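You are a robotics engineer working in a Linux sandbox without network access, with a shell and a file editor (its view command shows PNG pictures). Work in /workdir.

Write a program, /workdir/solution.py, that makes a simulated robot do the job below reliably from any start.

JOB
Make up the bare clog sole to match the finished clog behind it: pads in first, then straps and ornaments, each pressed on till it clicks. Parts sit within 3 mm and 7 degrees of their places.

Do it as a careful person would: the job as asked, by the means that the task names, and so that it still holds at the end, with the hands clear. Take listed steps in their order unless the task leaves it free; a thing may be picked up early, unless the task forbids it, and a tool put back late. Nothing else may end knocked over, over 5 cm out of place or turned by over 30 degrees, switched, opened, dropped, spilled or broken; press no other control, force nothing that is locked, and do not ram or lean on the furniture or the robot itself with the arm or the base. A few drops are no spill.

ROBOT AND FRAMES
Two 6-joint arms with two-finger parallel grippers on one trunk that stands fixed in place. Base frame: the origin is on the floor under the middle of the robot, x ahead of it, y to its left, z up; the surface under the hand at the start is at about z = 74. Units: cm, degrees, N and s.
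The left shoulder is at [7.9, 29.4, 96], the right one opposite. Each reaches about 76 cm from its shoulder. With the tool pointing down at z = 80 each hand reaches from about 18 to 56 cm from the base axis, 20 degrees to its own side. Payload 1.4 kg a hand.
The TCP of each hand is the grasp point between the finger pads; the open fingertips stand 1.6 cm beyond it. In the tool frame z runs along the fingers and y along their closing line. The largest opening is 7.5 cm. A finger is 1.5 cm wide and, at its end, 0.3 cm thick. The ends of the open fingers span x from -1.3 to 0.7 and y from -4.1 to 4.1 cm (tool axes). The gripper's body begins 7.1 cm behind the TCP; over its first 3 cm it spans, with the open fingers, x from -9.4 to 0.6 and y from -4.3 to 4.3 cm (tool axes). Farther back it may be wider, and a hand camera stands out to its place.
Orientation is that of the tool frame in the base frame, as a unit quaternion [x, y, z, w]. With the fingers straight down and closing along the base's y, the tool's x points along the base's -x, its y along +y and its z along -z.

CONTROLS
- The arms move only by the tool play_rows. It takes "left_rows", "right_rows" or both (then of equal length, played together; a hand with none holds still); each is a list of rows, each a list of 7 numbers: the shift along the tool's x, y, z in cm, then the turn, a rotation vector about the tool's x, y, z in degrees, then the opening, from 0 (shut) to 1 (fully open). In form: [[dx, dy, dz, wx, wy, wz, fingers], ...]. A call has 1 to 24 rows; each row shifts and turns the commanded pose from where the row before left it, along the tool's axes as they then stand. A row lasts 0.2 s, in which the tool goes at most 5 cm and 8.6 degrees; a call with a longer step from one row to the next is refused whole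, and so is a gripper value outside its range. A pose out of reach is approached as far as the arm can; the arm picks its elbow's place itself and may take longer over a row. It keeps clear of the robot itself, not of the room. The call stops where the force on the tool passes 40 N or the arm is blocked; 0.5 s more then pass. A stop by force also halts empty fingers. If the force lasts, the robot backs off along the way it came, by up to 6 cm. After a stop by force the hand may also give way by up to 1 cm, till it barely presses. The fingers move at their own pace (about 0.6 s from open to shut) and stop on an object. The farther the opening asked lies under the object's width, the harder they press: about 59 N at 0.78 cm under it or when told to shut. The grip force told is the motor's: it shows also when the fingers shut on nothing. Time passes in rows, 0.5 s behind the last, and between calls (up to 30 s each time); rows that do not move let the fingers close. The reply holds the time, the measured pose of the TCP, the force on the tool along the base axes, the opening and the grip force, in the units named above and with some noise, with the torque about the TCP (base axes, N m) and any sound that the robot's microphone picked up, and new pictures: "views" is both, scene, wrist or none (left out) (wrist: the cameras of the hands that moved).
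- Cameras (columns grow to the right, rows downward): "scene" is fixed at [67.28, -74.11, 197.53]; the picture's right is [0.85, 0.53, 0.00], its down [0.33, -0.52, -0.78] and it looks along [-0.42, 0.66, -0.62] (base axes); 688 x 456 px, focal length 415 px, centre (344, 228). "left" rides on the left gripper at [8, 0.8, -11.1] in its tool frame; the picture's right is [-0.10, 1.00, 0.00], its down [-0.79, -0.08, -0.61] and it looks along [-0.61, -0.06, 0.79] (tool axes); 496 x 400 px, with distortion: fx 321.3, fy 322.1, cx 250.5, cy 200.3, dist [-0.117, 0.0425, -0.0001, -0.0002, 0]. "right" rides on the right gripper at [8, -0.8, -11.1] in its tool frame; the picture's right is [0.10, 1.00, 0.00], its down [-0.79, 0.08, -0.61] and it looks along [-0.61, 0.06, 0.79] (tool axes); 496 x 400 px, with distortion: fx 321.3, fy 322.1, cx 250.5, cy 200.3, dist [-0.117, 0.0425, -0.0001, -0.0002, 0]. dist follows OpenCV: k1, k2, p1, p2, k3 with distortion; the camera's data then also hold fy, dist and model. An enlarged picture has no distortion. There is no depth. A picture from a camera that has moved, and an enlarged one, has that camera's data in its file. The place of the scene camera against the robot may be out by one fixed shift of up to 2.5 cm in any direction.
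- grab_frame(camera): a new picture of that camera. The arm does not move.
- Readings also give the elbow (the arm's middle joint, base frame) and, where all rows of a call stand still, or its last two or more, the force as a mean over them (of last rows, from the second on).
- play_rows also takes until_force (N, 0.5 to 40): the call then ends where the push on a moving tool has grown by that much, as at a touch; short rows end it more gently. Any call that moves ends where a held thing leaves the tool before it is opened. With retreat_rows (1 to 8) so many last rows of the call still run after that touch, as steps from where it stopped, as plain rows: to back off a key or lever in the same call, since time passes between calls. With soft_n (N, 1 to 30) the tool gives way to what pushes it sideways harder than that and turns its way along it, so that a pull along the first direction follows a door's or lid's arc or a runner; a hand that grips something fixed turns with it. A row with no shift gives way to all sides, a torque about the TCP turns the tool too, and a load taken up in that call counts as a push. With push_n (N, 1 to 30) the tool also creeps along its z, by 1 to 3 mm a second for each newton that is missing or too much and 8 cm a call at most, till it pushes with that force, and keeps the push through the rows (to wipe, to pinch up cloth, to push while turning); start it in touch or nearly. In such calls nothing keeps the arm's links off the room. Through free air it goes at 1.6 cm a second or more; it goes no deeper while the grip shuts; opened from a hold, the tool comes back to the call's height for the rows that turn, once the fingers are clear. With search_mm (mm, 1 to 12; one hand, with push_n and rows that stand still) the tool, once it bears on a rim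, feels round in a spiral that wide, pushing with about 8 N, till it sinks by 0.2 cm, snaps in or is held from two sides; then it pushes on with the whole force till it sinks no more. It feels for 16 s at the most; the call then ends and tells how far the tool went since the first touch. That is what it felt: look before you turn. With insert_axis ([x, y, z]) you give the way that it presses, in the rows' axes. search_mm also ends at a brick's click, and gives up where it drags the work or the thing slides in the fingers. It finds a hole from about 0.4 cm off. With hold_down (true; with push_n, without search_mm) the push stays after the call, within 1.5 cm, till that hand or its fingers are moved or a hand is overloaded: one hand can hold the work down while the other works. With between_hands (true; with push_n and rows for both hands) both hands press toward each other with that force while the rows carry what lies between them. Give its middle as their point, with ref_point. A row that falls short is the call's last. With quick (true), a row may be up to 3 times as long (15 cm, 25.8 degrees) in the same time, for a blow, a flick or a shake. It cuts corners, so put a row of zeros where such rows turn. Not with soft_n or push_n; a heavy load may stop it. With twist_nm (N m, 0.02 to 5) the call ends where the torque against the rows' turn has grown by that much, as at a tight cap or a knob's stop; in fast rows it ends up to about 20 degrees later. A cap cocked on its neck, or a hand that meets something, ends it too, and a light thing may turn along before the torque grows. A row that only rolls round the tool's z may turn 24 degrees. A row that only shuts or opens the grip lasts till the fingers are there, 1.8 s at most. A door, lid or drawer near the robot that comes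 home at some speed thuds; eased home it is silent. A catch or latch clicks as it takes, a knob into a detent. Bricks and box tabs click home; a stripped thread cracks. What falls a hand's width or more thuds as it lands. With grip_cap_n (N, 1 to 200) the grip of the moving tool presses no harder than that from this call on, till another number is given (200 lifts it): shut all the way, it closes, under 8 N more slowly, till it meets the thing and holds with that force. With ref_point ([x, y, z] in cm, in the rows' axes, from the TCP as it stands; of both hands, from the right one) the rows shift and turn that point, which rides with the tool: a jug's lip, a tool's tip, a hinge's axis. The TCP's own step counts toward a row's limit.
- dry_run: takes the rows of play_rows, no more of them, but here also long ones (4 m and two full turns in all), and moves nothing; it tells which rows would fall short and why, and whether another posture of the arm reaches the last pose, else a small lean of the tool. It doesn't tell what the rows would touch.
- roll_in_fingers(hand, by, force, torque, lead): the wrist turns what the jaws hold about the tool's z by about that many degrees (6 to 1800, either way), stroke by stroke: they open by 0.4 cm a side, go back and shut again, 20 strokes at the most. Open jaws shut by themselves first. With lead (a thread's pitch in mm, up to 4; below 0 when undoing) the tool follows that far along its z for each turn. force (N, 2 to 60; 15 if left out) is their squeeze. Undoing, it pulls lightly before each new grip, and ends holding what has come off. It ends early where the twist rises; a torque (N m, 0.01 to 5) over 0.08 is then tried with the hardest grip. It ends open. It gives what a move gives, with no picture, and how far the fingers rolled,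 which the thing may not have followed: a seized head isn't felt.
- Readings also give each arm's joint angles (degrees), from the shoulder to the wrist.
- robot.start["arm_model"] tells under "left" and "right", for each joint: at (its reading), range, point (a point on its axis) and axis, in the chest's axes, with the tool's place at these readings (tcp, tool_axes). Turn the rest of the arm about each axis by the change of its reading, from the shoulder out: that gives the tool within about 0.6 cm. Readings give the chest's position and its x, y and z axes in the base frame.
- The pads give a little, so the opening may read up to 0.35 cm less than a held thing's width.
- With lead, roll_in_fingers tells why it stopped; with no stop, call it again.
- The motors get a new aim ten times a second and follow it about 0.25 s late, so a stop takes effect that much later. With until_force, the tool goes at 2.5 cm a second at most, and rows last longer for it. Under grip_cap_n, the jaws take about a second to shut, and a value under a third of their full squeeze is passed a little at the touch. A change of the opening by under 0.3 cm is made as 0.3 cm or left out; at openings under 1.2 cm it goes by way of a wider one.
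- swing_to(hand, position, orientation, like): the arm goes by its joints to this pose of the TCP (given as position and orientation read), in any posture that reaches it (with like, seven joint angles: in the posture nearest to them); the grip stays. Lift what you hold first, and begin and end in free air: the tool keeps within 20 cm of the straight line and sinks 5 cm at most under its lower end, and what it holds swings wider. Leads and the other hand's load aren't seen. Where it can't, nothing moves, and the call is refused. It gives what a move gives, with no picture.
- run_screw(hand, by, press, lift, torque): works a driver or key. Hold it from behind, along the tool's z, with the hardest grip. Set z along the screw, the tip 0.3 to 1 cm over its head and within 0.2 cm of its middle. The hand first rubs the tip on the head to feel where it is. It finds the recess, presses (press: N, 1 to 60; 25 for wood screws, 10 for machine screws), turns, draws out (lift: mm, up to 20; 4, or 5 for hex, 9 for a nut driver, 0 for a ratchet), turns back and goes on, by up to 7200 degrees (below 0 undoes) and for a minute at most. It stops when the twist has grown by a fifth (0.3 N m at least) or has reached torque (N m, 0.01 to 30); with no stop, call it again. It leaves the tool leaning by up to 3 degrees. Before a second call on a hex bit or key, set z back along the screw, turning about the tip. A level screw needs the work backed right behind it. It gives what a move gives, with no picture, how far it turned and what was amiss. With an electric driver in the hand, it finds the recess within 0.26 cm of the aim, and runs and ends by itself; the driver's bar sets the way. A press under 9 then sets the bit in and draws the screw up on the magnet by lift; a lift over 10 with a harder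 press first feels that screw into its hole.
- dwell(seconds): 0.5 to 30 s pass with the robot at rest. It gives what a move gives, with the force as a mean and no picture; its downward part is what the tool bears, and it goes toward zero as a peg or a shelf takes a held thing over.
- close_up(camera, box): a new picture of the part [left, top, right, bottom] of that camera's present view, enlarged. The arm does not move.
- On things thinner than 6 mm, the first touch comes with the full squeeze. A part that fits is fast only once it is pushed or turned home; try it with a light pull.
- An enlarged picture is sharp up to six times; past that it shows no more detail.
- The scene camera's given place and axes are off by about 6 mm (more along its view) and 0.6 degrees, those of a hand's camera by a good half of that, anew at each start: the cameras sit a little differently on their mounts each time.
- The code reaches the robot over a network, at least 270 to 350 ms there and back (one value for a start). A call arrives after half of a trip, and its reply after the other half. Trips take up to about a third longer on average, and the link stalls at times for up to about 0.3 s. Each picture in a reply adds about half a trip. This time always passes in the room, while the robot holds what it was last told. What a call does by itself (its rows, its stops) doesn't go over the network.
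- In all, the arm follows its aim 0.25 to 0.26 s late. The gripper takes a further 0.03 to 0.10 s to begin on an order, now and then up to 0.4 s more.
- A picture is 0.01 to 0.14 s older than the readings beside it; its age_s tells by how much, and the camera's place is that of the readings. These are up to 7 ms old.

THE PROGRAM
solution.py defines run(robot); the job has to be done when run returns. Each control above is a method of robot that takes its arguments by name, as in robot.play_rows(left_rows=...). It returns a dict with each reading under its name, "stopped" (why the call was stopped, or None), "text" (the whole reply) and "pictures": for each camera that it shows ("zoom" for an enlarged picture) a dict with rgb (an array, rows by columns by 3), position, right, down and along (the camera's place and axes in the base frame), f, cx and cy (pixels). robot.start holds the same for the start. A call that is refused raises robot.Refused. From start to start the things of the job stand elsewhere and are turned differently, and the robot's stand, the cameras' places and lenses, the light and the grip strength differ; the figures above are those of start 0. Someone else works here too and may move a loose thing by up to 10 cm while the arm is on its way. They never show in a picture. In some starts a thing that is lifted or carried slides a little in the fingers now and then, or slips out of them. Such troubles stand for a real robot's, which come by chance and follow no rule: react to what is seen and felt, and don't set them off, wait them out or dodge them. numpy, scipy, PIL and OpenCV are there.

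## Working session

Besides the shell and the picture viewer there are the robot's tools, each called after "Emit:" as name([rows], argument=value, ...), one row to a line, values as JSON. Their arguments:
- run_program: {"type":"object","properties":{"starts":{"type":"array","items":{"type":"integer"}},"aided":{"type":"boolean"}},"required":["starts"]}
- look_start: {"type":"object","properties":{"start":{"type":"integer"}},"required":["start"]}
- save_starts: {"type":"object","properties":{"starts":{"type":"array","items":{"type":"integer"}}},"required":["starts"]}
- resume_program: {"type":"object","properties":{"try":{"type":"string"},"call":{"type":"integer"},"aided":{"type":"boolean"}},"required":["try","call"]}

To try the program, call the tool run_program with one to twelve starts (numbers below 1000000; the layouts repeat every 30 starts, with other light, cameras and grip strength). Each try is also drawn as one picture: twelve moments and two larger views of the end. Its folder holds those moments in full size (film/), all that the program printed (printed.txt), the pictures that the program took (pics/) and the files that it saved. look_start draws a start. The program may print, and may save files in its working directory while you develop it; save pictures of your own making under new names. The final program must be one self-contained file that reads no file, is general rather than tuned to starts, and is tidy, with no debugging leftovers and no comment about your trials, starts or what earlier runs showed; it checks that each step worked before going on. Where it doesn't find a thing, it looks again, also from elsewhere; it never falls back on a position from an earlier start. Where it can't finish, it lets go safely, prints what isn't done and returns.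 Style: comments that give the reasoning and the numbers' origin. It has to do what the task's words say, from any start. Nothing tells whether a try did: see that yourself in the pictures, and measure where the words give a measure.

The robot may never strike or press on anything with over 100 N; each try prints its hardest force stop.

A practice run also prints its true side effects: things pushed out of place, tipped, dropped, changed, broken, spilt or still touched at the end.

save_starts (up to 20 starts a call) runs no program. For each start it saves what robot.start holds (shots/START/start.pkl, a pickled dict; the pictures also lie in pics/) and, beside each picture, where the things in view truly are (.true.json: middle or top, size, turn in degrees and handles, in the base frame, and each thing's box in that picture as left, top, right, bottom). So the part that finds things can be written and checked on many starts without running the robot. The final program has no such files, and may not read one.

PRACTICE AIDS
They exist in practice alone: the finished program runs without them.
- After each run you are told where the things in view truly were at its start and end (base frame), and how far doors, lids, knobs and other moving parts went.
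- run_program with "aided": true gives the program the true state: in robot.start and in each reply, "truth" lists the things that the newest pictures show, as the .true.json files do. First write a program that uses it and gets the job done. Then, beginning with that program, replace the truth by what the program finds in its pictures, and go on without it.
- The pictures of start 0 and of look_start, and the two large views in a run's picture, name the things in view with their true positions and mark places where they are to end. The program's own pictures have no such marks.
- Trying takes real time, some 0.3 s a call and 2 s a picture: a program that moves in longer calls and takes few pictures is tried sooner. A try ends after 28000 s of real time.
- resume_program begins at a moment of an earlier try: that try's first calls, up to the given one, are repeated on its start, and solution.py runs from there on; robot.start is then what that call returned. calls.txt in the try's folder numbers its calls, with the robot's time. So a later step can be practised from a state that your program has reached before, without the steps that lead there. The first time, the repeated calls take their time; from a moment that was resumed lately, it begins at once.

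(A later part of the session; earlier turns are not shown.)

```bash
cd /workdir && ls -la src runs | head -60 && wc -l src/*.py
```

```text
runs:
total 76
drwxr-xr-x 19 agent agent 4096 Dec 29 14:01 .
drwxr-xr-x  9 agent agent 4096 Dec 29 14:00 ..
drwxr-xr-x  3 agent agent 4096 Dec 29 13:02 002_start1
drwxr-xr-x  4 agent agent 4096 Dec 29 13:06 004_start5
drwxr-xr-x  4 agent agent 4096 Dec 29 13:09 005_start5
drwxr-xr-x  4 agent agent 4096 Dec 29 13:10 006_start5
drwxr-xr-x  4 agent agent 4096 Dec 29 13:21 007_start2
drwxr-xr-x  4 agent agent 4096 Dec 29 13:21 007_start4
drwxr-xr-x  4 agent agent 4096 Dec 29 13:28 008_start11
drwxr-xr-x  4 agent agent 4096 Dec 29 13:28 008_start12
drwxr-xr-x  4 agent agent 4096 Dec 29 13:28 008_start17
drwxr-xr-x  4 agent agent 4096 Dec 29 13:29 009_start16
drwxr-xr-x  4 agent agent 4096 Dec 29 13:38 010_start4
drwxr-xr-x  4 agent agent 4096 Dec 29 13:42 011_start11
drwxr-xr-x  4 agent agent 4096 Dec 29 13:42 011_start4
drwxr-xr-x  4 agent agent 4096 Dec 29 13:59 012_start2
drwxr-xr-x  4 agent agent 4096 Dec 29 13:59 012_start5
drwxr-xr-x  4 agent agent 4096 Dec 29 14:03 013_start2
drwxr-xr-x  4 agent agent 4096 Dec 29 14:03 013_start5

src:
total 88
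drwxr-xr-x 2 agent agent  4096 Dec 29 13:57 .
drwxr-xr-x 9 agent agent  4096 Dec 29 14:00 ..
-rw-r--r-- 1 agent agent  3081 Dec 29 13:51 a_base.py
-rw-r--r-- 1 agent agent 13117 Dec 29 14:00 b_vision.py
-rw-r--r-- 1 agent agent  8691 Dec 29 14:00 c_models.py
-rw-r--r-- 1 agent agent 13302 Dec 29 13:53 d_arm.py
-rw-r--r-- 1 agent agent  6442 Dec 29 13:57 e_find.py
-rw-r--r-- 1 agent agent 10421 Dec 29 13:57 f_plan.py
-rw-r--r-- 1 agent agent 10057 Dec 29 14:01 g_job.py
  106 src/a_base.py
  252 src/b_vision.py
  167 src/c_models.py
  254 src/d_arm.py
  118 src/e_find.py
  203 src/f_plan.py
  186 src/g_job.py
 1286 total
```

```bash
cd /workdir && cat src/a_base.py src/b_vision.py
```

```text
"""Make up a clog: two pads, three straps, three ornaments, each pressed home on the bare sole.

The fits have 0.5 mm of play while the arms are off by a centimetre, so nothing is placed by
dead reckoning. Every part and the sole have a small 3-D model that is fitted to the hand camera's
pictures; part and seat are measured in the same picture and the difference is steered to zero.
Units are cm, degrees and newtons. A pose is a 4 x 4 matrix.
"""
import cv2
import numpy as np
from scipy.optimize import least_squares
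from scipy.spatial.transform import Rotation


class Setback(Exception):
    """A step didn't work out; the part is looked for afresh and tried again."""


# ----------------------------------------------------------------------------- geometry


def rot(vector):
    """Rotation matrix of a rotation vector in degrees."""
    return cv2.Rodrigues(np.radians(np.asarray(vector, float)))[0]


def rotvec(matrix):
    return Rotation.from_matrix(matrix[:3, :3]).as_rotvec(degrees=True)


def pose(matrix=None, place=(0, 0, 0)):
    out = np.eye(4)
    if matrix is not None:
        out[:3, :3] = matrix[:3, :3]
    out[:3, 3] = place
    return out


def shift(x=0.0, y=0.0, z=0.0):
    return pose(None, (x, y, z))


def turn(x=0.0, y=0.0, z=0.0):
    return pose(rot((x, y, z)))


def step(six):
    """Pose from a shift and a rotation vector, the order of a row of play_rows."""
    return pose(rot(six[3:]), six[:3])


def unstep(matrix):
    return np.r_[matrix[:3, 3], rotvec(matrix)]


def inv(matrix):
    return pose(matrix[:3, :3].T, -matrix[:3, :3].T @ matrix[:3, 3])


def difference(goal, now):
    """Shift and turn, in the base axes, that take one pose to another."""
    return np.r_[goal[:3, 3] - now[:3, 3], rotvec(goal[:3, :3] @ now[:3, :3].T)]


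def apply(matrix, points):
    return np.asarray(points, float) @ matrix[:3, :3].T + matrix[:3, 3]


def unit(vectors):
    return vectors / (np.linalg.norm(vectors, axis=-1, keepdims=True) + 1e-12)


def heading(matrix, axis=0):
    """Direction of one of a pose's axes, seen from above."""
    return np.degrees(np.arctan2(matrix[1, axis], matrix[0, axis]))


def lean(matrix):
    """Angle between a pose's z and the vertical."""
    return np.degrees(np.arccos(np.clip(matrix[2, 2], -1, 1)))


def wrap(angle, period=360.0):
    return (angle + period / 2) % period - period / 2


def nearest_rotation(matrix):
    u, _, v = np.linalg.svd(matrix)
    return u @ v


def along_line(points, gap):
    """Points about `gap` apart on a polyline, with its direction at each."""
    points = np.asarray(points, float)
    pieces = np.diff(points, axis=0)
    ends = np.r_[0, np.cumsum(np.linalg.norm(pieces, axis=1))]
    count = max(1, round(ends[-1] / gap))
    at = (np.arange(count) + 0.5) * ends[-1] / count
    i = np.searchsorted(ends, at) - 1
    return points[i] + pieces[i] * ((at - ends[i]) / np.diff(ends)[i])[:, None], unit(pieces[i])


def ellipse(a, b, count=48):
    angle = np.linspace(0, 2 * np.pi, count, endpoint=False)
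    return np.c_[a * np.cos(angle), b * np.sin(angle)]


# ----------------------------------------------------------------------------- pictures


class View:
    """One picture with its lens. Points are given in the camera's frame (right, down, along)."""

    def __init__(self, picture):
        self.rgb = cv2.GaussianBlur(picture["rgb"].astype(np.float32), (0, 0), 0.6)
        self.focal = np.array([picture["f"], picture.get("fy", picture["f"])])
        self.centre = np.array([picture["cx"], picture["cy"]])
        self.k1, self.k2 = picture["dist"][:2] if "dist" in picture else (0.0, 0.0)
        self.size = np.array(self.rgb.shape[1::-1])
        self.dots = None

    def project(self, points):
        flat = points[..., :2] / np.maximum(points[..., 2:], 1.0)
        r2 = np.minimum((flat ** 2).sum(-1, keepdims=True), 1.5)   # the lens model ends at the corners
        return self.centre + self.focal * flat * (1 + self.k1 * r2 + self.k2 * r2 ** 2)

    def rays(self, pixels):
        seen = flat = (np.asarray(pixels, float) - self.centre) / self.focal
        for _ in range(6):
            r2 = (flat ** 2).sum(-1, keepdims=True)
            flat = seen / (1 + self.k1 * r2 + self.k2 * r2 ** 2)
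        return np.concatenate([flat, np.ones_like(flat[..., :1])], -1)

    def holds(self, pixels, margin=4):
        return ((pixels > margin) & (pixels < self.size - 1 - margin)).all(-1)

    def blank(self):
        return np.zeros(self.rgb.shape[:2], np.uint8)

    def bright_dots(self):
        """Centres of the small pale specks in the picture: the straps' stitches."""
        if self.dots is None:
            pale = self.rgb.min(2)
            speck = cv2.morphologyEx(pale, cv2.MORPH_TOPHAT, np.ones((13, 13)))
            half = cv2.dilate(speck, np.ones((7, 7))) / 2
            _, labels, stats, _ = cv2.connectedComponentsWithStats(((speck > half) & (half > 8)).astype(np.uint8))
            weight = (speck - half + 1).ravel()
            sums = [np.bincount(labels.ravel(), weight * k)[1:]
                    for k in (*np.indices(pale.shape).reshape(2, -1)[::-1], 1)]
            sized = (stats[1:, 4] >= 3) & (stats[1:, 4] < 300)
            self.dots = (np.c_[sums[0], sums[1]] / sums[2][:, None])[sized]
        return self.dots


def sample(image, pixels):
    """Bilinear samples of an image at an array of pixels of any shape."""
    if pixels.size == 0:
        return np.zeros(pixels.shape[:-1] + image.shape[2:], image.dtype)
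    grid = pixels.astype(np.float32).reshape(-1, pixels.shape[-2], 2)
    out = cv2.remap(image, grid, None, cv2.INTER_LINEAR, borderMode=cv2.BORDER_REPLICATE)
    return out.reshape(pixels.shape[:-1] + image.shape[2:])


def likeness(colour, rgb):
    """How much pixels look like a material, 0 to 1.

    The tests use differences over the sum of the channels, which shade and exposure leave alone;
    each limit lies about midway between the material and the mat or wood that it is seen against.
    """
    r, g, b = np.moveaxis(rgb, -1, 0)
    total = r + g + b + 30
    warm, sunny = (r - g) / total, (g - b) / total
    if colour == "mat":
        margin = np.minimum(-warm - 0.035, sunny + 0.035)
    elif colour == "wood":
        margin = np.minimum(np.minimum(warm - 0.015, sunny - 0.02), (total - 230) / 1500)
    elif colour == "pad":
        margin = np.minimum(np.minimum(warm - sunny - 0.05, 0.16 + 2 * sunny - warm), (520 - total) / 1500)
    elif colour == "red":
        margin = warm - 2 * np.abs(sunny) - 0.12
    elif colour == "blue":
        margin = np.minimum(-sunny - 0.07, -warm - sunny - 0.13)
    elif colour == "yellow":
        margin = np.minimum(np.minimum(sunny - warm - 0.01, warm + 0.025), sunny - 0.035)
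    elif colour == "white":
        margin = np.minimum((np.minimum(r, b) - 135) / 900, 0.075 - np.abs(warm) - np.abs(sunny))
    else:       # the dark grey fingers
        margin = np.minimum(warm + 0.05, (330 - total) / 1500)
    return 1 / (1 + np.exp(np.clip(-50 * margin, -30, 30)))


def find_edges(view, pixels, normals, reach, colour, plain=False):
    """Where, along each outward normal, the material ends: offsets in pixels, and which were found.

    A plain edge is one where the material only has to get darker (a rim of the wooden sole).
    Colour picks the edge; its place is the peak of the plain gradient, which has no bias.
    """
    offsets = np.arange(-reach - 3, reach + 3.01, 0.5)
    line = pixels[:, None] + normals[:, None] * offsets[None, :, None]
    sideways = normals[:, None, ::-1] * (1, -1)
    strip = sum(sample(view.rgb, line + k * sideways) for k in (-1, 0, 1)) / 3
    alike, fall = likeness(colour, strip), strip[:, 4:-8] - strip[:, 8:-4]
    if plain:
        slope, trust = fall.sum(2) / 1.7, alike[:, :-12]
    else:
        slope, trust = np.linalg.norm(fall, axis=2), alike[:, :-12] * (1 - 0.6 * alike[:, 12:])
    offsets, i = offsets[6:-6], np.arange(len(pixels))
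    best = np.sqrt(np.maximum(slope, 0)) * trust * np.exp(-0.5 * (offsets / reach) ** 2)
    k = np.clip(best.argmax(1), 1, len(offsets) - 2)
    trusted = trust[i, k] > 0.25
    for _ in range(3):
        k = np.clip(k + np.sign(slope[i, k + 1] - slope[i, k - 1]).astype(int)
                    * (np.maximum(slope[i, k + 1], slope[i, k - 1]) > slope[i, k]), 1, len(offsets) - 2)
    before, peak, after = slope[i, k - 1], slope[i, k], slope[i, k + 1]
    fraction = np.clip(0.5 * (before - after) / np.minimum(before - 2 * peak + after, -1e-6), -1, 1)
    return offsets[k] + 0.5 * fraction, trusted & (peak > 6) & (peak >= before) & (peak >= after)


class Solid:
    """A closed surface through a stack of rings, for outlines and for what it hides."""

    def __init__(self, rings):
        rings = np.asarray(rings, float)
        caps = np.repeat(rings.mean(1, keepdims=True), rings.shape[1], 1)
        rings = np.concatenate([caps[:1], rings, caps[-1:]])
        self.points = rings.reshape(-1, 3)
        here = np.arange(len(self.points)).reshape(rings.shape[:2])
        beside = np.roll(here, -1, 1)
        self.faces = np.stack([here[:-1], beside[:-1], beside[1:], here[1:]], -1).reshape(-1, 4)
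        corners = self.points[self.faces]
        self.middles = corners.mean(1)
        normals = np.cross(corners[:, 2] - corners[:, 0], corners[:, 3] - corners[:, 1])
        self.normals = unit(normals) * np.sign((normals * self.middles).sum())
        face = here[:-1]
        # Each edge: its two points, then the two faces that meet in it.
        self.edges = np.concatenate([
            np.stack([here[1:-1], beside[1:-1], face[:-1], face[1:]], -1).reshape(-1, 4),
            np.stack([here[1:-2], here[2:-1], face[1:-1], np.roll(face, 1, 1)[1:-1]], -1).reshape(-1, 4)])

    @classmethod
    def prism(cls, outline, levels):
        """An outline drawn up through (height, scale) levels."""
        return cls([np.c_[outline * scale, np.full(len(outline), z)] for z, scale in levels])

    def facing(self, seen_at):
        return ((self.middles - inv(seen_at)[:3, 3]) * self.normals).sum(1) < 0

    def paint(self, view, seen_at, mask):
        pixels = np.round(view.project(apply(seen_at, self.points)) * 16).astype(np.int32)
        for corners in pixels[self.faces[self.facing(seen_at)]]:
            cv2.fillConvexPoly(mask, corners, 1, cv2.LINE_8, 4)
        return mask

    def outline(self, view, seen_at):
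        """Points on the outline every 5 pixels: on the solid, in the picture, and their outward normals."""
        facing = self.facing(seen_at)
        edges = self.edges[facing[self.edges[:, 2]] != facing[self.edges[:, 3]]]
        pixels = view.project(apply(seen_at, self.points))
        pieces = pixels[edges[:, 1]] - pixels[edges[:, 0]]
        ends = np.r_[0, np.cumsum(np.linalg.norm(pieces, axis=1))]
        at = np.arange(1, ends[-1], np.clip(ends[-1] / 60, 1, 5))
        i = np.searchsorted(ends, at) - 1
        share = ((at - ends[i]) / np.diff(ends)[i])[:, None]
        edges = edges[i]
        points = self.points[edges[:, 0]] * (1 - share) + self.points[edges[:, 1]] * share
        pixels = view.project(apply(seen_at, points))
        bulge = points + 0.01 * (self.normals[edges[:, 2]] + self.normals[edges[:, 3]])
        normals = unit(pieces[i])[:, ::-1] * (1, -1)
        normals *= np.sign(((view.project(apply(seen_at, bulge)) - pixels) * normals).sum(1))[:, None]
        return points, pixels, normals


class Cues:
    """What a picture says about a model: points on it, each seen so far off along a direction."""

    def __init__(self, view, hidden, reach):
        self.view, self.hidden, self.reach = view, hidden, reach
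        self.rows, self.wanted = [], 0
        self.seat = None         # while a seated part adds its cues to the sole's: its place there

    def in_sight(self, points, pixels):
        sunk = False if self.seat is None else apply(self.seat, points)[:, 2] < 0.1
        return self.view.holds(pixels) & (sample(self.hidden, pixels) == 0) & ~np.bool_(sunk)

    def edges(self, points, pixels, normals, colour, plain=False, noise=1.0):
        keep = self.in_sight(points, pixels)
        if keep.any():
            points, pixels, normals = points[keep], pixels[keep], normals[keep]
            offsets, found = find_edges(self.view, pixels, normals, self.reach, colour, plain)
            self.add(points[found], (pixels + normals * offsets[:, None])[found], normals[found], noise)
            self.wanted += len(points)

    def outline(self, solid, seen_at, colour, noise=1.0):
        points, pixels, normals = solid.outline(self.view, seen_at)
        outer = sample(solid.paint(self.view, seen_at, self.view.blank()), pixels + 2.5 * normals) == 0
        self.edges(points[outer], pixels[outer], normals[outer], colour, noise=noise)

    def rim(self, points, outward, seen_at, colour, plain=True, noise=1.0):
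        """An edge of a level face; `outward` lies in the face and points away from its material."""
        pixels = self.view.project(apply(seen_at, points))
        ahead = self.view.project(apply(seen_at, points + 0.01 * np.cross(outward, (0, 0, 1)))) - pixels
        normals = unit(ahead)[:, ::-1] * (1, -1)
        beyond = self.view.project(apply(seen_at, points + 0.01 * outward)) - pixels
        self.edges(points, pixels, normals * np.sign((normals * beyond).sum(1))[:, None], colour, plain, noise)

    def dots(self, points, pixels):
        """Stitches: each takes the nearest speck, and fixes both image axes."""
        specks = self.view.bright_dots()
        keep = self.in_sight(points, pixels)
        if len(specks) and keep.any():
            gaps = np.linalg.norm(pixels[keep, None] - specks, axis=2)
            near = gaps.min(1) < self.reach
            for axis in np.eye(2):
                self.add(points[keep][near], specks[gaps.argmin(1)[near]], np.tile(axis, (near.sum(), 1)), 0.35)
            self.wanted += 2 * keep.sum()

    def add(self, points, pixels, normals, noise):
        points = points if self.seat is None else apply(self.seat, points)
        self.rows.append(np.c_[points, pixels, normals, np.full(len(points), noise)])


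class Fit:
    """A model's pose in the camera's frame, refined on a picture from a guess.

    `spread` says how far the guess may be off, as a step in the model's axes; it keeps whatever the
    picture can't tell near the guess. `score` is the share of the visible features that were found
    where the result puts them, and `count` their number.
    """

    def __init__(self, model, view, guess, spread, reaches, hidden=None, start=None):
        self.pose = guess if start is None else start
        self.score, self.count = 0.0, 0
        hidden = view.blank() if hidden is None else hidden
        stiffness = 1 / np.asarray(spread, float) ** 2
        for reach in reaches:
            cues = Cues(view, hidden, reach)
            model.look_for(cues, self.pose)
            rows = np.concatenate(cues.rows + [np.zeros((0, 8))])
            if len(rows) < 10:
                self.score, self.count = 0.0, 0
                return
            points, pixels, normals, noise = rows[:, :3], rows[:, 3:5], rows[:, 5:7], rows[:, 7]
            for _ in range(4):
                seen = apply(self.pose, points)
                miss = ((view.project(seen) - pixels) * normals).sum(1)
                pull = normals * view.focal / seen[:, 2:]
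                pull = np.c_[pull, -(pull * seen[:, :2]).sum(1) / seen[:, 2]] @ self.pose[:3, :3]
                slopes = np.c_[pull, np.radians(np.cross(points, pull))]
                # Cauchy weights drop false edges; a wide search makes all of them less certain.
                scale = max(0.6, reach / 4)
                weight = 1 / (1 + (miss / scale) ** 2) / (noise * scale * 2) ** 2
                self.information = slopes.T * weight @ slopes + np.diag(stiffness)
                drift = unstep(inv(guess) @ self.pose)
                change = np.linalg.solve(self.information, slopes.T @ (weight * miss) + stiffness * drift)
                self.pose = self.pose @ step(-change)
            self.count = int((np.abs(miss) < 1.3).sum())
            self.score = self.count / cues.wanted
```

```bash
cd /workdir && cat src/c_models.py
```

```text
# ----------------------------------------------------------------------------- the clog
# All sizes were measured by fitting these same models to close-ups taken from several sides.

BENCH_Z = 74.0
SOLE_HEIGHT = 3.4
RISER = (28.0, 12.5, 4.0)          # the block that the finished clog stands on
PLAY = 0.05                        # between a part and the wall of its slot or recess
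# The sole's frame lies in its flat top, x towards the toe.
SOLE_OUTLINE = np.array([
    (12.68, 0.26), (12.58, 1.45), (12.27, 2.17), (11.71, 2.75), (10.44, 3.56), (9.06, 4.15), (7.7, 4.47),
    (4.93, 4.84), (3.64, 4.68), (1.89, 4.31), (-1.39, 3.42), (-3.0, 3.03), (-5.34, 3.04), (-6.94, 2.97),
    (-8.53, 2.83), (-10.45, 2.31), (-11.28, 1.94), (-12.01, 1.41), (-12.33, 0.79), (-12.43, -0.1),
    (-12.34, -0.99), (-11.96, -1.68), (-11.33, -2.16), (-9.78, -2.83), (-8.74, -3.16), (-7.46, -3.36),
    (-6.17, -3.49), (-2.97, -3.65), (-0.24, -4.23), (1.63, -4.57), (3.31, -4.81), (5.0, -4.9),
    (7.54, -4.34), (8.97, -3.91), (10.58, -3.1), (11.79, -2.21), (12.24, -1.68), (12.58, -0.97)])
LYING = shift(z=1.0) @ turn(y=90)  # a strap on its side, its crown towards x


def level_rim(outline, z, gap, hole=False):
    """Points along a closed anticlockwise outline, and at each the direction away from the material."""
    points, ahead = along_line(np.vstack([outline, outline[:1]]), gap)
    outward = ahead[:, ::-1] * ((-1, 1) if hole else (1, -1))
    return np.c_[points, np.full(len(points), z)], np.c_[outward, np.zeros(len(points))]


class Part:
    """A loose part. Its frame lies in the middle of its underside, z up."""

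    rests = (np.eye(4),)              # the ways in which it can lie on a level surface

    def __init__(self, name, colour, solid, seat, symmetry):
        self.name, self.colour, self.solid = name, colour, solid
        self.seat = seat              # its place in the sole's frame
        self.symmetry = symmetry      # a turn about z after which it looks the same
        self.height = solid.points[:, 2].max()
        self.boxes = [(solid.points.min(0), solid.points.max(0))]
        self.pose = None              # where it was last seen, in the base frame
        self.seated = False

    def paint(self, view, seen_at, mask):
        return self.solid.paint(view, seen_at, mask)

    def look_for(self, cues, seen_at):
        cues.outline(self.solid, seen_at, self.colour)


class Pad(Part):
    def __init__(self, name, length, width, x, y):
        self.edge = ellipse(length / 2, width / 2)
        self.width, self.depth = width, 0.6
        super().__init__(name, "pad", Solid.prism(self.edge, [(0, 1), (0.8, 1)]), shift(x, y, -self.depth), 180)

    def holes(self):
        return [self.edge + PLAY * unit(self.edge) + self.seat[:2, 3]]


class Strap(Part):
    """A rigid arch, 2 wide (x) and 0.4 thick: two straight legs under half a superellipse."""

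    rests = (np.eye(4), LYING)

    def __init__(self, colour, half_span, leg, rise, x, y):
        self.half_span, self.leg, self.rise = half_span, leg, rise
        self.width, self.depth = 2.0, 0.8
        middle, outward = self.arch(np.linspace(0, 180, 25))
        middle = np.vstack([(half_span, 0), (half_span, 0.12), middle, (-half_span, 0.12), (-half_span, 0)])
        outward = np.vstack([(1, 0), (1, 0), outward, (-1, 0), (-1, 0)])
        section = np.array([(1, .155), (.955, .2), (-.955, .2), (-1, .155),
                            (-1, -.155), (-.955, -.2), (.955, -.2), (1, -.155)])
        taper = np.r_[0.5, np.ones(len(middle) - 2), 0.5]      # the feet are chamfered
        rings = [np.c_[section[:, 0], m + k * section[:, 1:] * o] for m, o, k in zip(middle, outward, taper)]
        super().__init__(colour + " strap", colour, Solid(rings), shift(x, y, -self.depth), 180)
        # The brass stud for an ornament, and its washer.
        self.stud = Solid.prism(ellipse(0.3, 0.3, 12), [(self.height, 2), (self.height + 0.1, 1), (self.height + 0.55, 1)])
        self.boxes[0][1][2] += 0.55
        # Two rows of 25 stitches, 0.75 to either side and evenly spread over the arch's angle.
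        middle, outward = self.arch(90 + 7.2 * np.arange(-12, 13))
        self.stitches = np.vstack([np.c_[np.full(25, side), middle + 0.22 * outward] for side in (-0.752, 0.752)])
        self.stitch_normals = np.tile(np.c_[np.zeros(25), outward], (2, 1))

    def arch(self, angles):
        """Points (y, z) on the arch's middle line, and its outward normals."""
        circle = np.c_[np.cos(np.radians(angles)), np.sin(np.radians(angles))]
        power, radii = 2.2, (self.half_span, self.rise)
        curve = np.sign(circle) * np.abs(circle) ** (2 / power)
        return curve * radii + (0, self.leg), unit(np.sign(curve) * np.abs(curve) ** (power - 1) / radii)

    def holes(self):
        corners = np.array([(1, 1), (-1, 1), (-1, -1), (1, -1)]) * (1 + PLAY, 0.2 + PLAY)
        return [corners + self.seat[:2, 3] + (0, side * self.half_span) for side in (-1, 1)]

    def paint(self, view, seen_at, mask):
        return self.stud.paint(view, seen_at, super().paint(view, seen_at, mask))

    def look_for(self, cues, seen_at):
        others = cues.hidden
        cues.hidden = others | cv2.dilate(self.stud.paint(cues.view, seen_at, cues.view.blank()), np.ones((5, 5)))
        super().look_for(cues, seen_at)
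        seen = apply(seen_at, self.stitches)
        # Stitches count once the outline has settled, if they face the camera and show as separate specks.
        if cues.reach <= 4 and cues.view.focal[0] / seen_at[2, 3] > 22:
            facing = (unit(seen) * (self.stitch_normals @ seen_at[:3, :3].T)).sum(1) < -0.3
            cues.dots(self.stitches[facing], cues.view.project(seen[facing]))
        cues.hidden = others


class Ornament(Part):
    """A button 0.8 high with a low dome on top and a socket for a strap's stud below."""

    def __init__(self, name, colour, edge, symmetry):
        self.edge, self.depth = edge, 0.5
        self.width = np.ptp(edge[:, 1])
        super().__init__(name, colour, Solid.prism(edge, [(0, 1), (0.8, 1)]), None, symmetry)
        self.strap = None


def make_parts():
    """The pads, the straps from the lowest to the highest, and the ornaments."""
    angle = np.linspace(0, 2 * np.pi, 72, endpoint=False)
    petals = ellipse(1, 1, 72) * (1.02 + 0.33 * np.abs(np.sin(3 * angle)))[:, None]
    pads = [Pad("long pad", 6.2, 4.0, 5.343, 0.087), Pad("round pad", 5.0, 4.2, -7.885, -0.212)]
    straps = [Strap("yellow", 2.983, 1.53, 2.14, 8.746, 0.16), Strap("red", 3.995, 1.57, 3.175, 4.944, 0.0),
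              Strap("blue", 3.365, 1.68, 4.25, 1.144, -0.22)]
    ornaments = [Ornament("brass ornament", "yellow", ellipse(0.8, 0.8, 32), 30) for _ in range(2)]
    return pads, straps, ornaments + [Ornament("flower ornament", "white", petals, 60)]


class Sole:
    """A sole with whatever is already seated on it."""

    def __init__(self, parts):
        self.parts = parts
        self.pose = None
        self.solid = Solid.prism(SOLE_OUTLINE, [(-SOLE_HEIGHT, 1), (0, 1)])
        self.boxes = [(np.array([x0, -y, -SOLE_HEIGHT]), np.array([x1, y, 0]))
                      for x0, x1, y in ((-12.5, -1.5, 3.7), (-1.5, 10, 4.9), (10, 12.7, 3.6))]
        self.outline = level_rim(SOLE_OUTLINE, 0, 0.4)
        self.rims = {part: [np.concatenate(k) for k in zip(*(level_rim(h, 0, 0.25, True) for h in part.holes()))]
                     for part in parts if not isinstance(part, Ornament)}

    def put(self, place):
        self.pose = place
        for part in self.parts:
            if part.seated:
                part.pose = place @ part.seat

    def paint(self, view, seen_at, mask):
        return self.solid.paint(view, seen_at, mask)

    def look_for(self, cues, seen_at):
        others, covered = cues.hidden, cues.view.blank()
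        standing = [part for part in self.parts if part.seated and not isinstance(part, Pad)]
        # Ornaments hide straps, and a strap those that are farther from the camera.
        for part in sorted(standing, key=lambda part: (isinstance(part, Strap),
                                                       np.linalg.norm(apply(seen_at @ part.seat, (0, 0, 3))))):
            if isinstance(part, Strap):
                cues.seat = part.seat
                part.look_for(cues, seen_at @ part.seat)
                cues.seat = None
            cues.hidden = others | cv2.dilate(part.paint(cues.view, seen_at @ part.seat, covered), np.ones((7, 7)))
        cues.rim(*self.outline, seen_at, "wood", noise=1.5)
        for part, rim in self.rims.items():
            if not part.seated:
                cues.rim(*rim, seen_at, "wood")
        cues.hidden = others
```

```bash
cd /workdir && cat src/d_arm.py
```

```text
# ----------------------------------------------------------------------------- the arms

FULL_OPENING = 7.5
TIP = 1.6                          # the fingertips stand this far beyond the TCP
JOINTS = [0, 1, 3, 4, 5, 6]        # the third of the seven listed joints never moves
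# Measured by pressing on the bench and by slow sweeps to and fro: a joint's stiffness (N m per
# degree), its backlash behind the reading, and how far its command must lead before it moves.
STIFFNESS = np.radians([80, 80, 80, 10, 10, 10])
BACKLASH = np.array([0.14, 0.03, 0.01, 0.04, 0.09, 0.06])
DEAD_BAND = np.array([0.27, 0.68, 0.42, 0.38, 0.5, 0.4]) + BACKLASH
DOWN = turn(y=180)                 # the tool pointing down, its camera towards the robot


class Fingers:
    """The two fingers, in the tool's frame."""

    # Height, front, back and thickness of a finger's sections, from its outline in the hand camera.
    SECTIONS = ((TIP, 0.6, -0.8, 0.24), (-1.23, 0.62, -2.66, 0.74), (-6.0, 0.63, -5.77, 2.7))

    def __init__(self, gap):
        inner = gap / 2 + 0.025
        self.solids = [Solid([[(front, side * inner, z), (front, side * (inner + thick), z),
                               (back, side * (inner + min(thick, 0.3)), z), (back, side * inner, z)]
                              for z, front, back, thick in self.SECTIONS]) for side in (-1, 1)]
        box = np.array([(1, 1), (-1, 1), (-1, -1), (1, -1)]) * (5.2, max(inner + 3.3, 4.8)) + (-4.3, 0)
        self.body = Solid.prism(box, [(-9, 1), (-5.5, 1)])
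        # Balls (x, y, z, radius) that cover the fingers, the gripper's body and the camera on its stalk.
        balls = []
        for z in (1.3, 0.6, -0.3, -1.3, -2.8, -4.4, -6.0):
            back, thick = np.interp(-z, [-TIP, 1.23, 6], [-0.8, -3.0, -8.0]), np.interp(-z, [-TIP, 1.23, 6], [.5, .8, 2.7])
            balls += [(x, side * (inner + thick / 2), z, thick / 2)
                      for side in (-1, 1) for x in np.linspace(back + thick / 2, 0.6 - thick / 2, 3)]
        balls += [(x, y, -8.6, 1.6) for x in (-7.8, -4.4, -1) for y in (-2.9, 0, 2.9)]
        balls += [(-4.4, 0, z, 4.0) for z in (-12, -16, -20)]
        self.balls = np.array(balls + [(8.7, 0, -12, 2.3), (5.5, 0, -13.5, 1.5), (2, 0, -14, 1.5)])

    def look_for(self, cues, seen_at):
        others = cues.hidden
        cues.hidden = cv2.dilate(self.body.paint(cues.view, seen_at, cues.view.blank()), np.ones((41, 41)))
        for solid in self.solids:
            cues.outline(solid, seen_at, "finger")
        cues.hidden = others

    def paint(self, view, seen_at, mask):
        for solid in self.solids + [self.body]:
            solid.paint(view, seen_at, mask)
        return mask


class Shot:
    """A hand camera's picture together with the state of the arm that took it."""

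    def __init__(self, arm, picture):
        self.arm, self.view = arm, View(picture)
        self.joints, self.fingers = arm.q, Fingers(max(arm.gap, 0.0))

    @property
    def camera(self):
        return self.arm.chain(self.joints + self.arm.offsets)[0] @ self.arm.mount

    def hidden(self, others=(), margin=3):
        """Mask of what the hand covers, and of what other things (thing, pose in the base frame) cover."""
        mask, to_camera = self.fingers.paint(self.view, inv(self.arm.mount), self.view.blank()), inv(self.camera)
        for thing, place in others:
            if apply(to_camera, place[:3, 3])[2] > 6:
                thing.paint(self.view, to_camera @ place, mask)
        return cv2.dilate(mask, np.ones((2 * margin + 1,) * 2))


class Arm:
    """One arm. It is steered by its joint angles, since its errors (offsets, friction, give) lie there.

    `q` are the angles as read and `aim` as commanded. Poses are true ones: they include the joint
    offsets and the camera's mount that calibration finds.
    """

    def __init__(self, robot, side):
        self.robot, self.side = robot, side
        start = robot.start
        model = start["arm_model"][side]
        chest = pose(np.transpose(start["chest axes"]), start["chest position"])
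        self.zero, self.range = np.array(model["at"])[JOINTS], np.array(model["range"])[JOINTS]
        self.points = apply(chest, np.array(model["point"])[JOINTS])
        self.axes = unit(np.array(model["axis"])[JOINTS] @ chest[:3, :3].T)
        self.flange = chest @ pose(nearest_rotation(np.transpose(model["tool_axes"])), model["tcp"])
        self.offsets, self.bias = np.zeros(6), np.zeros(6)
        self.q = self.aim = self.zero
        self.opening = FULL_OPENING
        self.read(start)
        self.aim = self.q
        picture = start["pictures"][side]
        axes = nearest_rotation(np.transpose([picture["right"], picture["down"], picture["along"]]))
        self.given_mount = self.mount = inv(self.chain(self.q)[0]) @ pose(axes, picture["position"])

    def chain(self, angles):
        """The tool's pose, and its shift and turn (base axes) for a degree of each joint."""
        matrix, place, points, axes = np.eye(3), np.zeros(3), [], []
        for point, axis, angle in zip(self.points, self.axes, angles - self.zero):
            points.append(matrix @ point + place)
            axes.append(matrix @ axis)
            matrix = matrix @ rot(axis * angle)
            place = points[-1] - matrix @ point
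        tool = pose(matrix, place) @ self.flange
        return tool, np.c_[np.radians(np.cross(axes, tool[:3, 3] - points)), axes].T

    def tool(self, q=None):
        return self.chain(self.offsets + (self.q if q is None else q))[0]

    def solve(self, goal, near=None, margin=4.0):
        """Readings at which the tool has this pose; None if that is within `margin` degrees of a joint's end."""
        if near is None:
            out = goal[:3, 3] - self.points[0]
            bearing = np.degrees(np.arctan2(out[1], out[0]))
            near = (bearing * self.axes[0, 2], 35, 80, 55, 90, wrap(heading(goal, 1) - 90 - bearing))
        angles, weights = near + self.offsets, np.array([1, 1, 1, 0.3, 0.3, 0.3])
        for _ in range(14):
            tool, rates = self.chain(angles)
            miss, rates = difference(goal, tool) * weights, rates * weights[:, None]
            if np.linalg.norm(miss) < 0.002:
                q = angles - self.offsets
                # Near its full stretch the elbow can't steer the tool any more.
                inside = (q > self.range[:, 0] + margin).all() and (q < self.range[:, 1] - margin).all()
                return q if inside and q[2] > 16 + 2.5 * margin else None
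            change = np.linalg.solve(rates.T @ rates + 1e-5 * np.eye(6), rates.T @ miss)
            angles = angles + change * min(1, 25 / np.abs(change).max())
        return None

    def read(self, reply):
        """Take in a reply. Joint angles and the tool's pose are both rounded, so they are merged."""
        side = self.side
        q = np.array(reply[side + "_joint angles"])[JOINTS]
        told = pose(Rotation.from_quat(reply[side + "_orientation"]).as_matrix(), reply[side + "_position"])
        tool, rates = self.chain(q)
        weights = 0.05 / np.array([0.012, 0.012, 0.012, 0.06, 0.06, 0.06])
        rates, miss = rates * weights[:, None], difference(told, tool) * weights
        q = q + np.linalg.solve(rates.T @ rates + np.eye(6), rates.T @ miss)
        self.q = np.clip(self.q, q - BACKLASH, q + BACKLASH)
        self.gap = reply[side + "_grip_width"]
        self.force = np.array(reply[side + "_wrist_force"])

    def play(self, aims, opening=None, **options):
        """Command these joint angles, a row each. Returns the replies' text."""
        self.opening = self.opening if opening is None else float(np.clip(opening, 0, FULL_OPENING))
        text, aims = "", list(aims)
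        while aims:
            rows, last = [], self.aim
            while aims and len(rows) < 24:
                share = 1.0
                while True:      # a row may go 5 cm and 8.6 degrees
                    aim = last + share * (aims[0] - last)
                    row = unstep(inv(self.chain(last)[0]) @ self.chain(aim)[0])
                    if np.linalg.norm(row[:3]) < 4.8 and np.linalg.norm(row[3:]) < 8.4:
                        break
                    share *= 0.7
                if share == 1.0:
                    aims.pop(0)
                rows.append([*map(float, row), self.opening / FULL_OPENING])
                last = aim
            reply = self.robot.play_rows(**{self.side + "_rows": rows}, **options)
            self.aim = last
            self.read(reply)
            text += reply["text"]
            self.stopped = reply["stopped"] or "out of reach" in reply["text"]
            if self.stopped:     # the robot has then put its command where the tool is
                self.aim, self.bias = self.q, np.zeros(6)
                break
        return text

    def follow(self, path, opening=None, learn=True):
        """Go through these angles, each command leading by the joint's dead band."""
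        start, lead, aims = self.q, (self.aim - self.q - self.bias) / DEAD_BAND, []
        for before, q in zip([start] + path, path):
            lead = np.clip(np.clip(lead, -1, 1) + (q - before) / 0.06, -1, 1)
            aims.append(q + self.bias + lead * DEAD_BAND)
        text = self.play(aims, opening)
        if learn and not self.stopped:
            # A joint that has moved shows where the middle of its dead band lies in this posture.
            moved = (np.abs(self.q - start) > 0.2) & (np.abs(lead) == 1)
            self.bias = self.bias + 0.6 * moved * np.clip(path[-1] - self.q, -1.5, 1.5)
        return text

    def line(self, goal, pace):
        """Readings along the straight way to a pose, `pace` cm apart; None if a part of it is out of reach."""
        here, q, path = self.tool(), self.q, []
        way = unstep(inv(here) @ goal)
        count = int(np.ceil(max(np.linalg.norm(way[:3]) / pace, np.linalg.norm(way[3:]) / (3 * pace), 1)))
        for i in range(count):
            q = self.solve(here @ step(way * (i + 1) / count), q, margin=1.0)
            if q is None:
                return None
            path.append(q)
        return path

    def glide(self, goal, pace=1.0, opening=None, learn=True):
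        path = self.line(goal, pace)
        if path is None:
            raise Setback("a straight move is out of reach")
        return self.follow(path, opening, learn)

    def settle(self, goal, within, pace=1.0):
        """Glide to a pose and correct till the TCP is so near; every move ends up to a millimetre off."""
        for _ in range(5):
            self.glide(goal, pace)
            if np.linalg.norm(self.tool()[:3, 3] - goal[:3, 3]) < within:
                break

    def push_lead(self, point, force):
        """How far the commands must lead for the tool to bear on a point with just this force."""
        tool, rates = self.chain(self.q + self.offsets)
        moment = np.cross(point - tool[:3, 3], force) / 100
        return (np.degrees(rates[:3]).T @ force / 100 + rates[3:].T @ moment) / STIFFNESS

    def set_fingers(self, opening):
        self.play([self.aim], opening)

    def shoot(self):
        return Shot(self, self.robot.grab_frame(camera=self.side)["pictures"][self.side])

    def zoom(self, shot, point, width):
        """An enlarged picture, `width` cm across, around a point that `shot` shows."""
        seen = apply(inv(shot.camera), point)
        size = shot.view.size * np.clip(width * shot.view.focal[0] / seen[2] / shot.view.size[0], 0.2, 1)
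        corner = np.clip(shot.view.project(seen) - size / 2, 0, shot.view.size - size)
        box = [int(k) for k in (*corner, *(corner + size))]
        return Shot(self, self.robot.close_up(camera=self.side, box=box)["pictures"]["zoom"])


def calibrate(arms, sightings, finger_fits):
    """Fit each arm's six joint offsets and its camera's mount; returns the sole's pose and the worst miss.

    Every sighting (shot, fit) shows the same level sole of known height. The spreads are those of the
    robot's description: offsets of some degrees, a camera some millimetres and half a degree off.
    """
    spread = np.r_[[2.0] * 6, [0.35] * 3, [0.4] * 3]
    noise = np.array([0.05, 0.05, 0.05, 0.17, 0.17, 0.12])
    first = sightings[-1][0].camera @ sightings[-1][1].pose

    def misses(x):
        for arm, values in zip(arms, x[3:].reshape(-1, 12) * spread):
            arm.offsets, arm.mount = values[:6], arm.given_mount @ step(values[6:])
        sole = shift(x[0], x[1], BENCH_Z + SOLE_HEIGHT) @ turn(z=x[2])
        out = [unstep(inv(sole) @ shot.camera @ fit.pose) / noise for shot, fit in sightings]
        # The fingers' outline ties the camera to the fingertips much better than it tells a turn.
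        out += [unstep(shift(z=-TIP) @ arm.mount @ fit.pose @ shift(z=TIP)) / (0.015, 0.015, 0.015, 0.5, 0.5, 0.3)
                for arm, fit in finger_fits]
        return np.concatenate(out + [x[3:]])

    result = least_squares(misses, np.r_[first[:2, 3], heading(first), np.zeros(12 * len(arms))],
                           loss="soft_l1", f_scale=2.0, max_nfev=25)
    left = misses(result.x)[:6 * len(sightings)].reshape(-1, 6) * noise
    x, y, yaw = result.x[:3]
    return shift(x, y, BENCH_Z + SOLE_HEIGHT) @ turn(z=yaw), np.linalg.norm(left[:, :3], axis=1).max()
```

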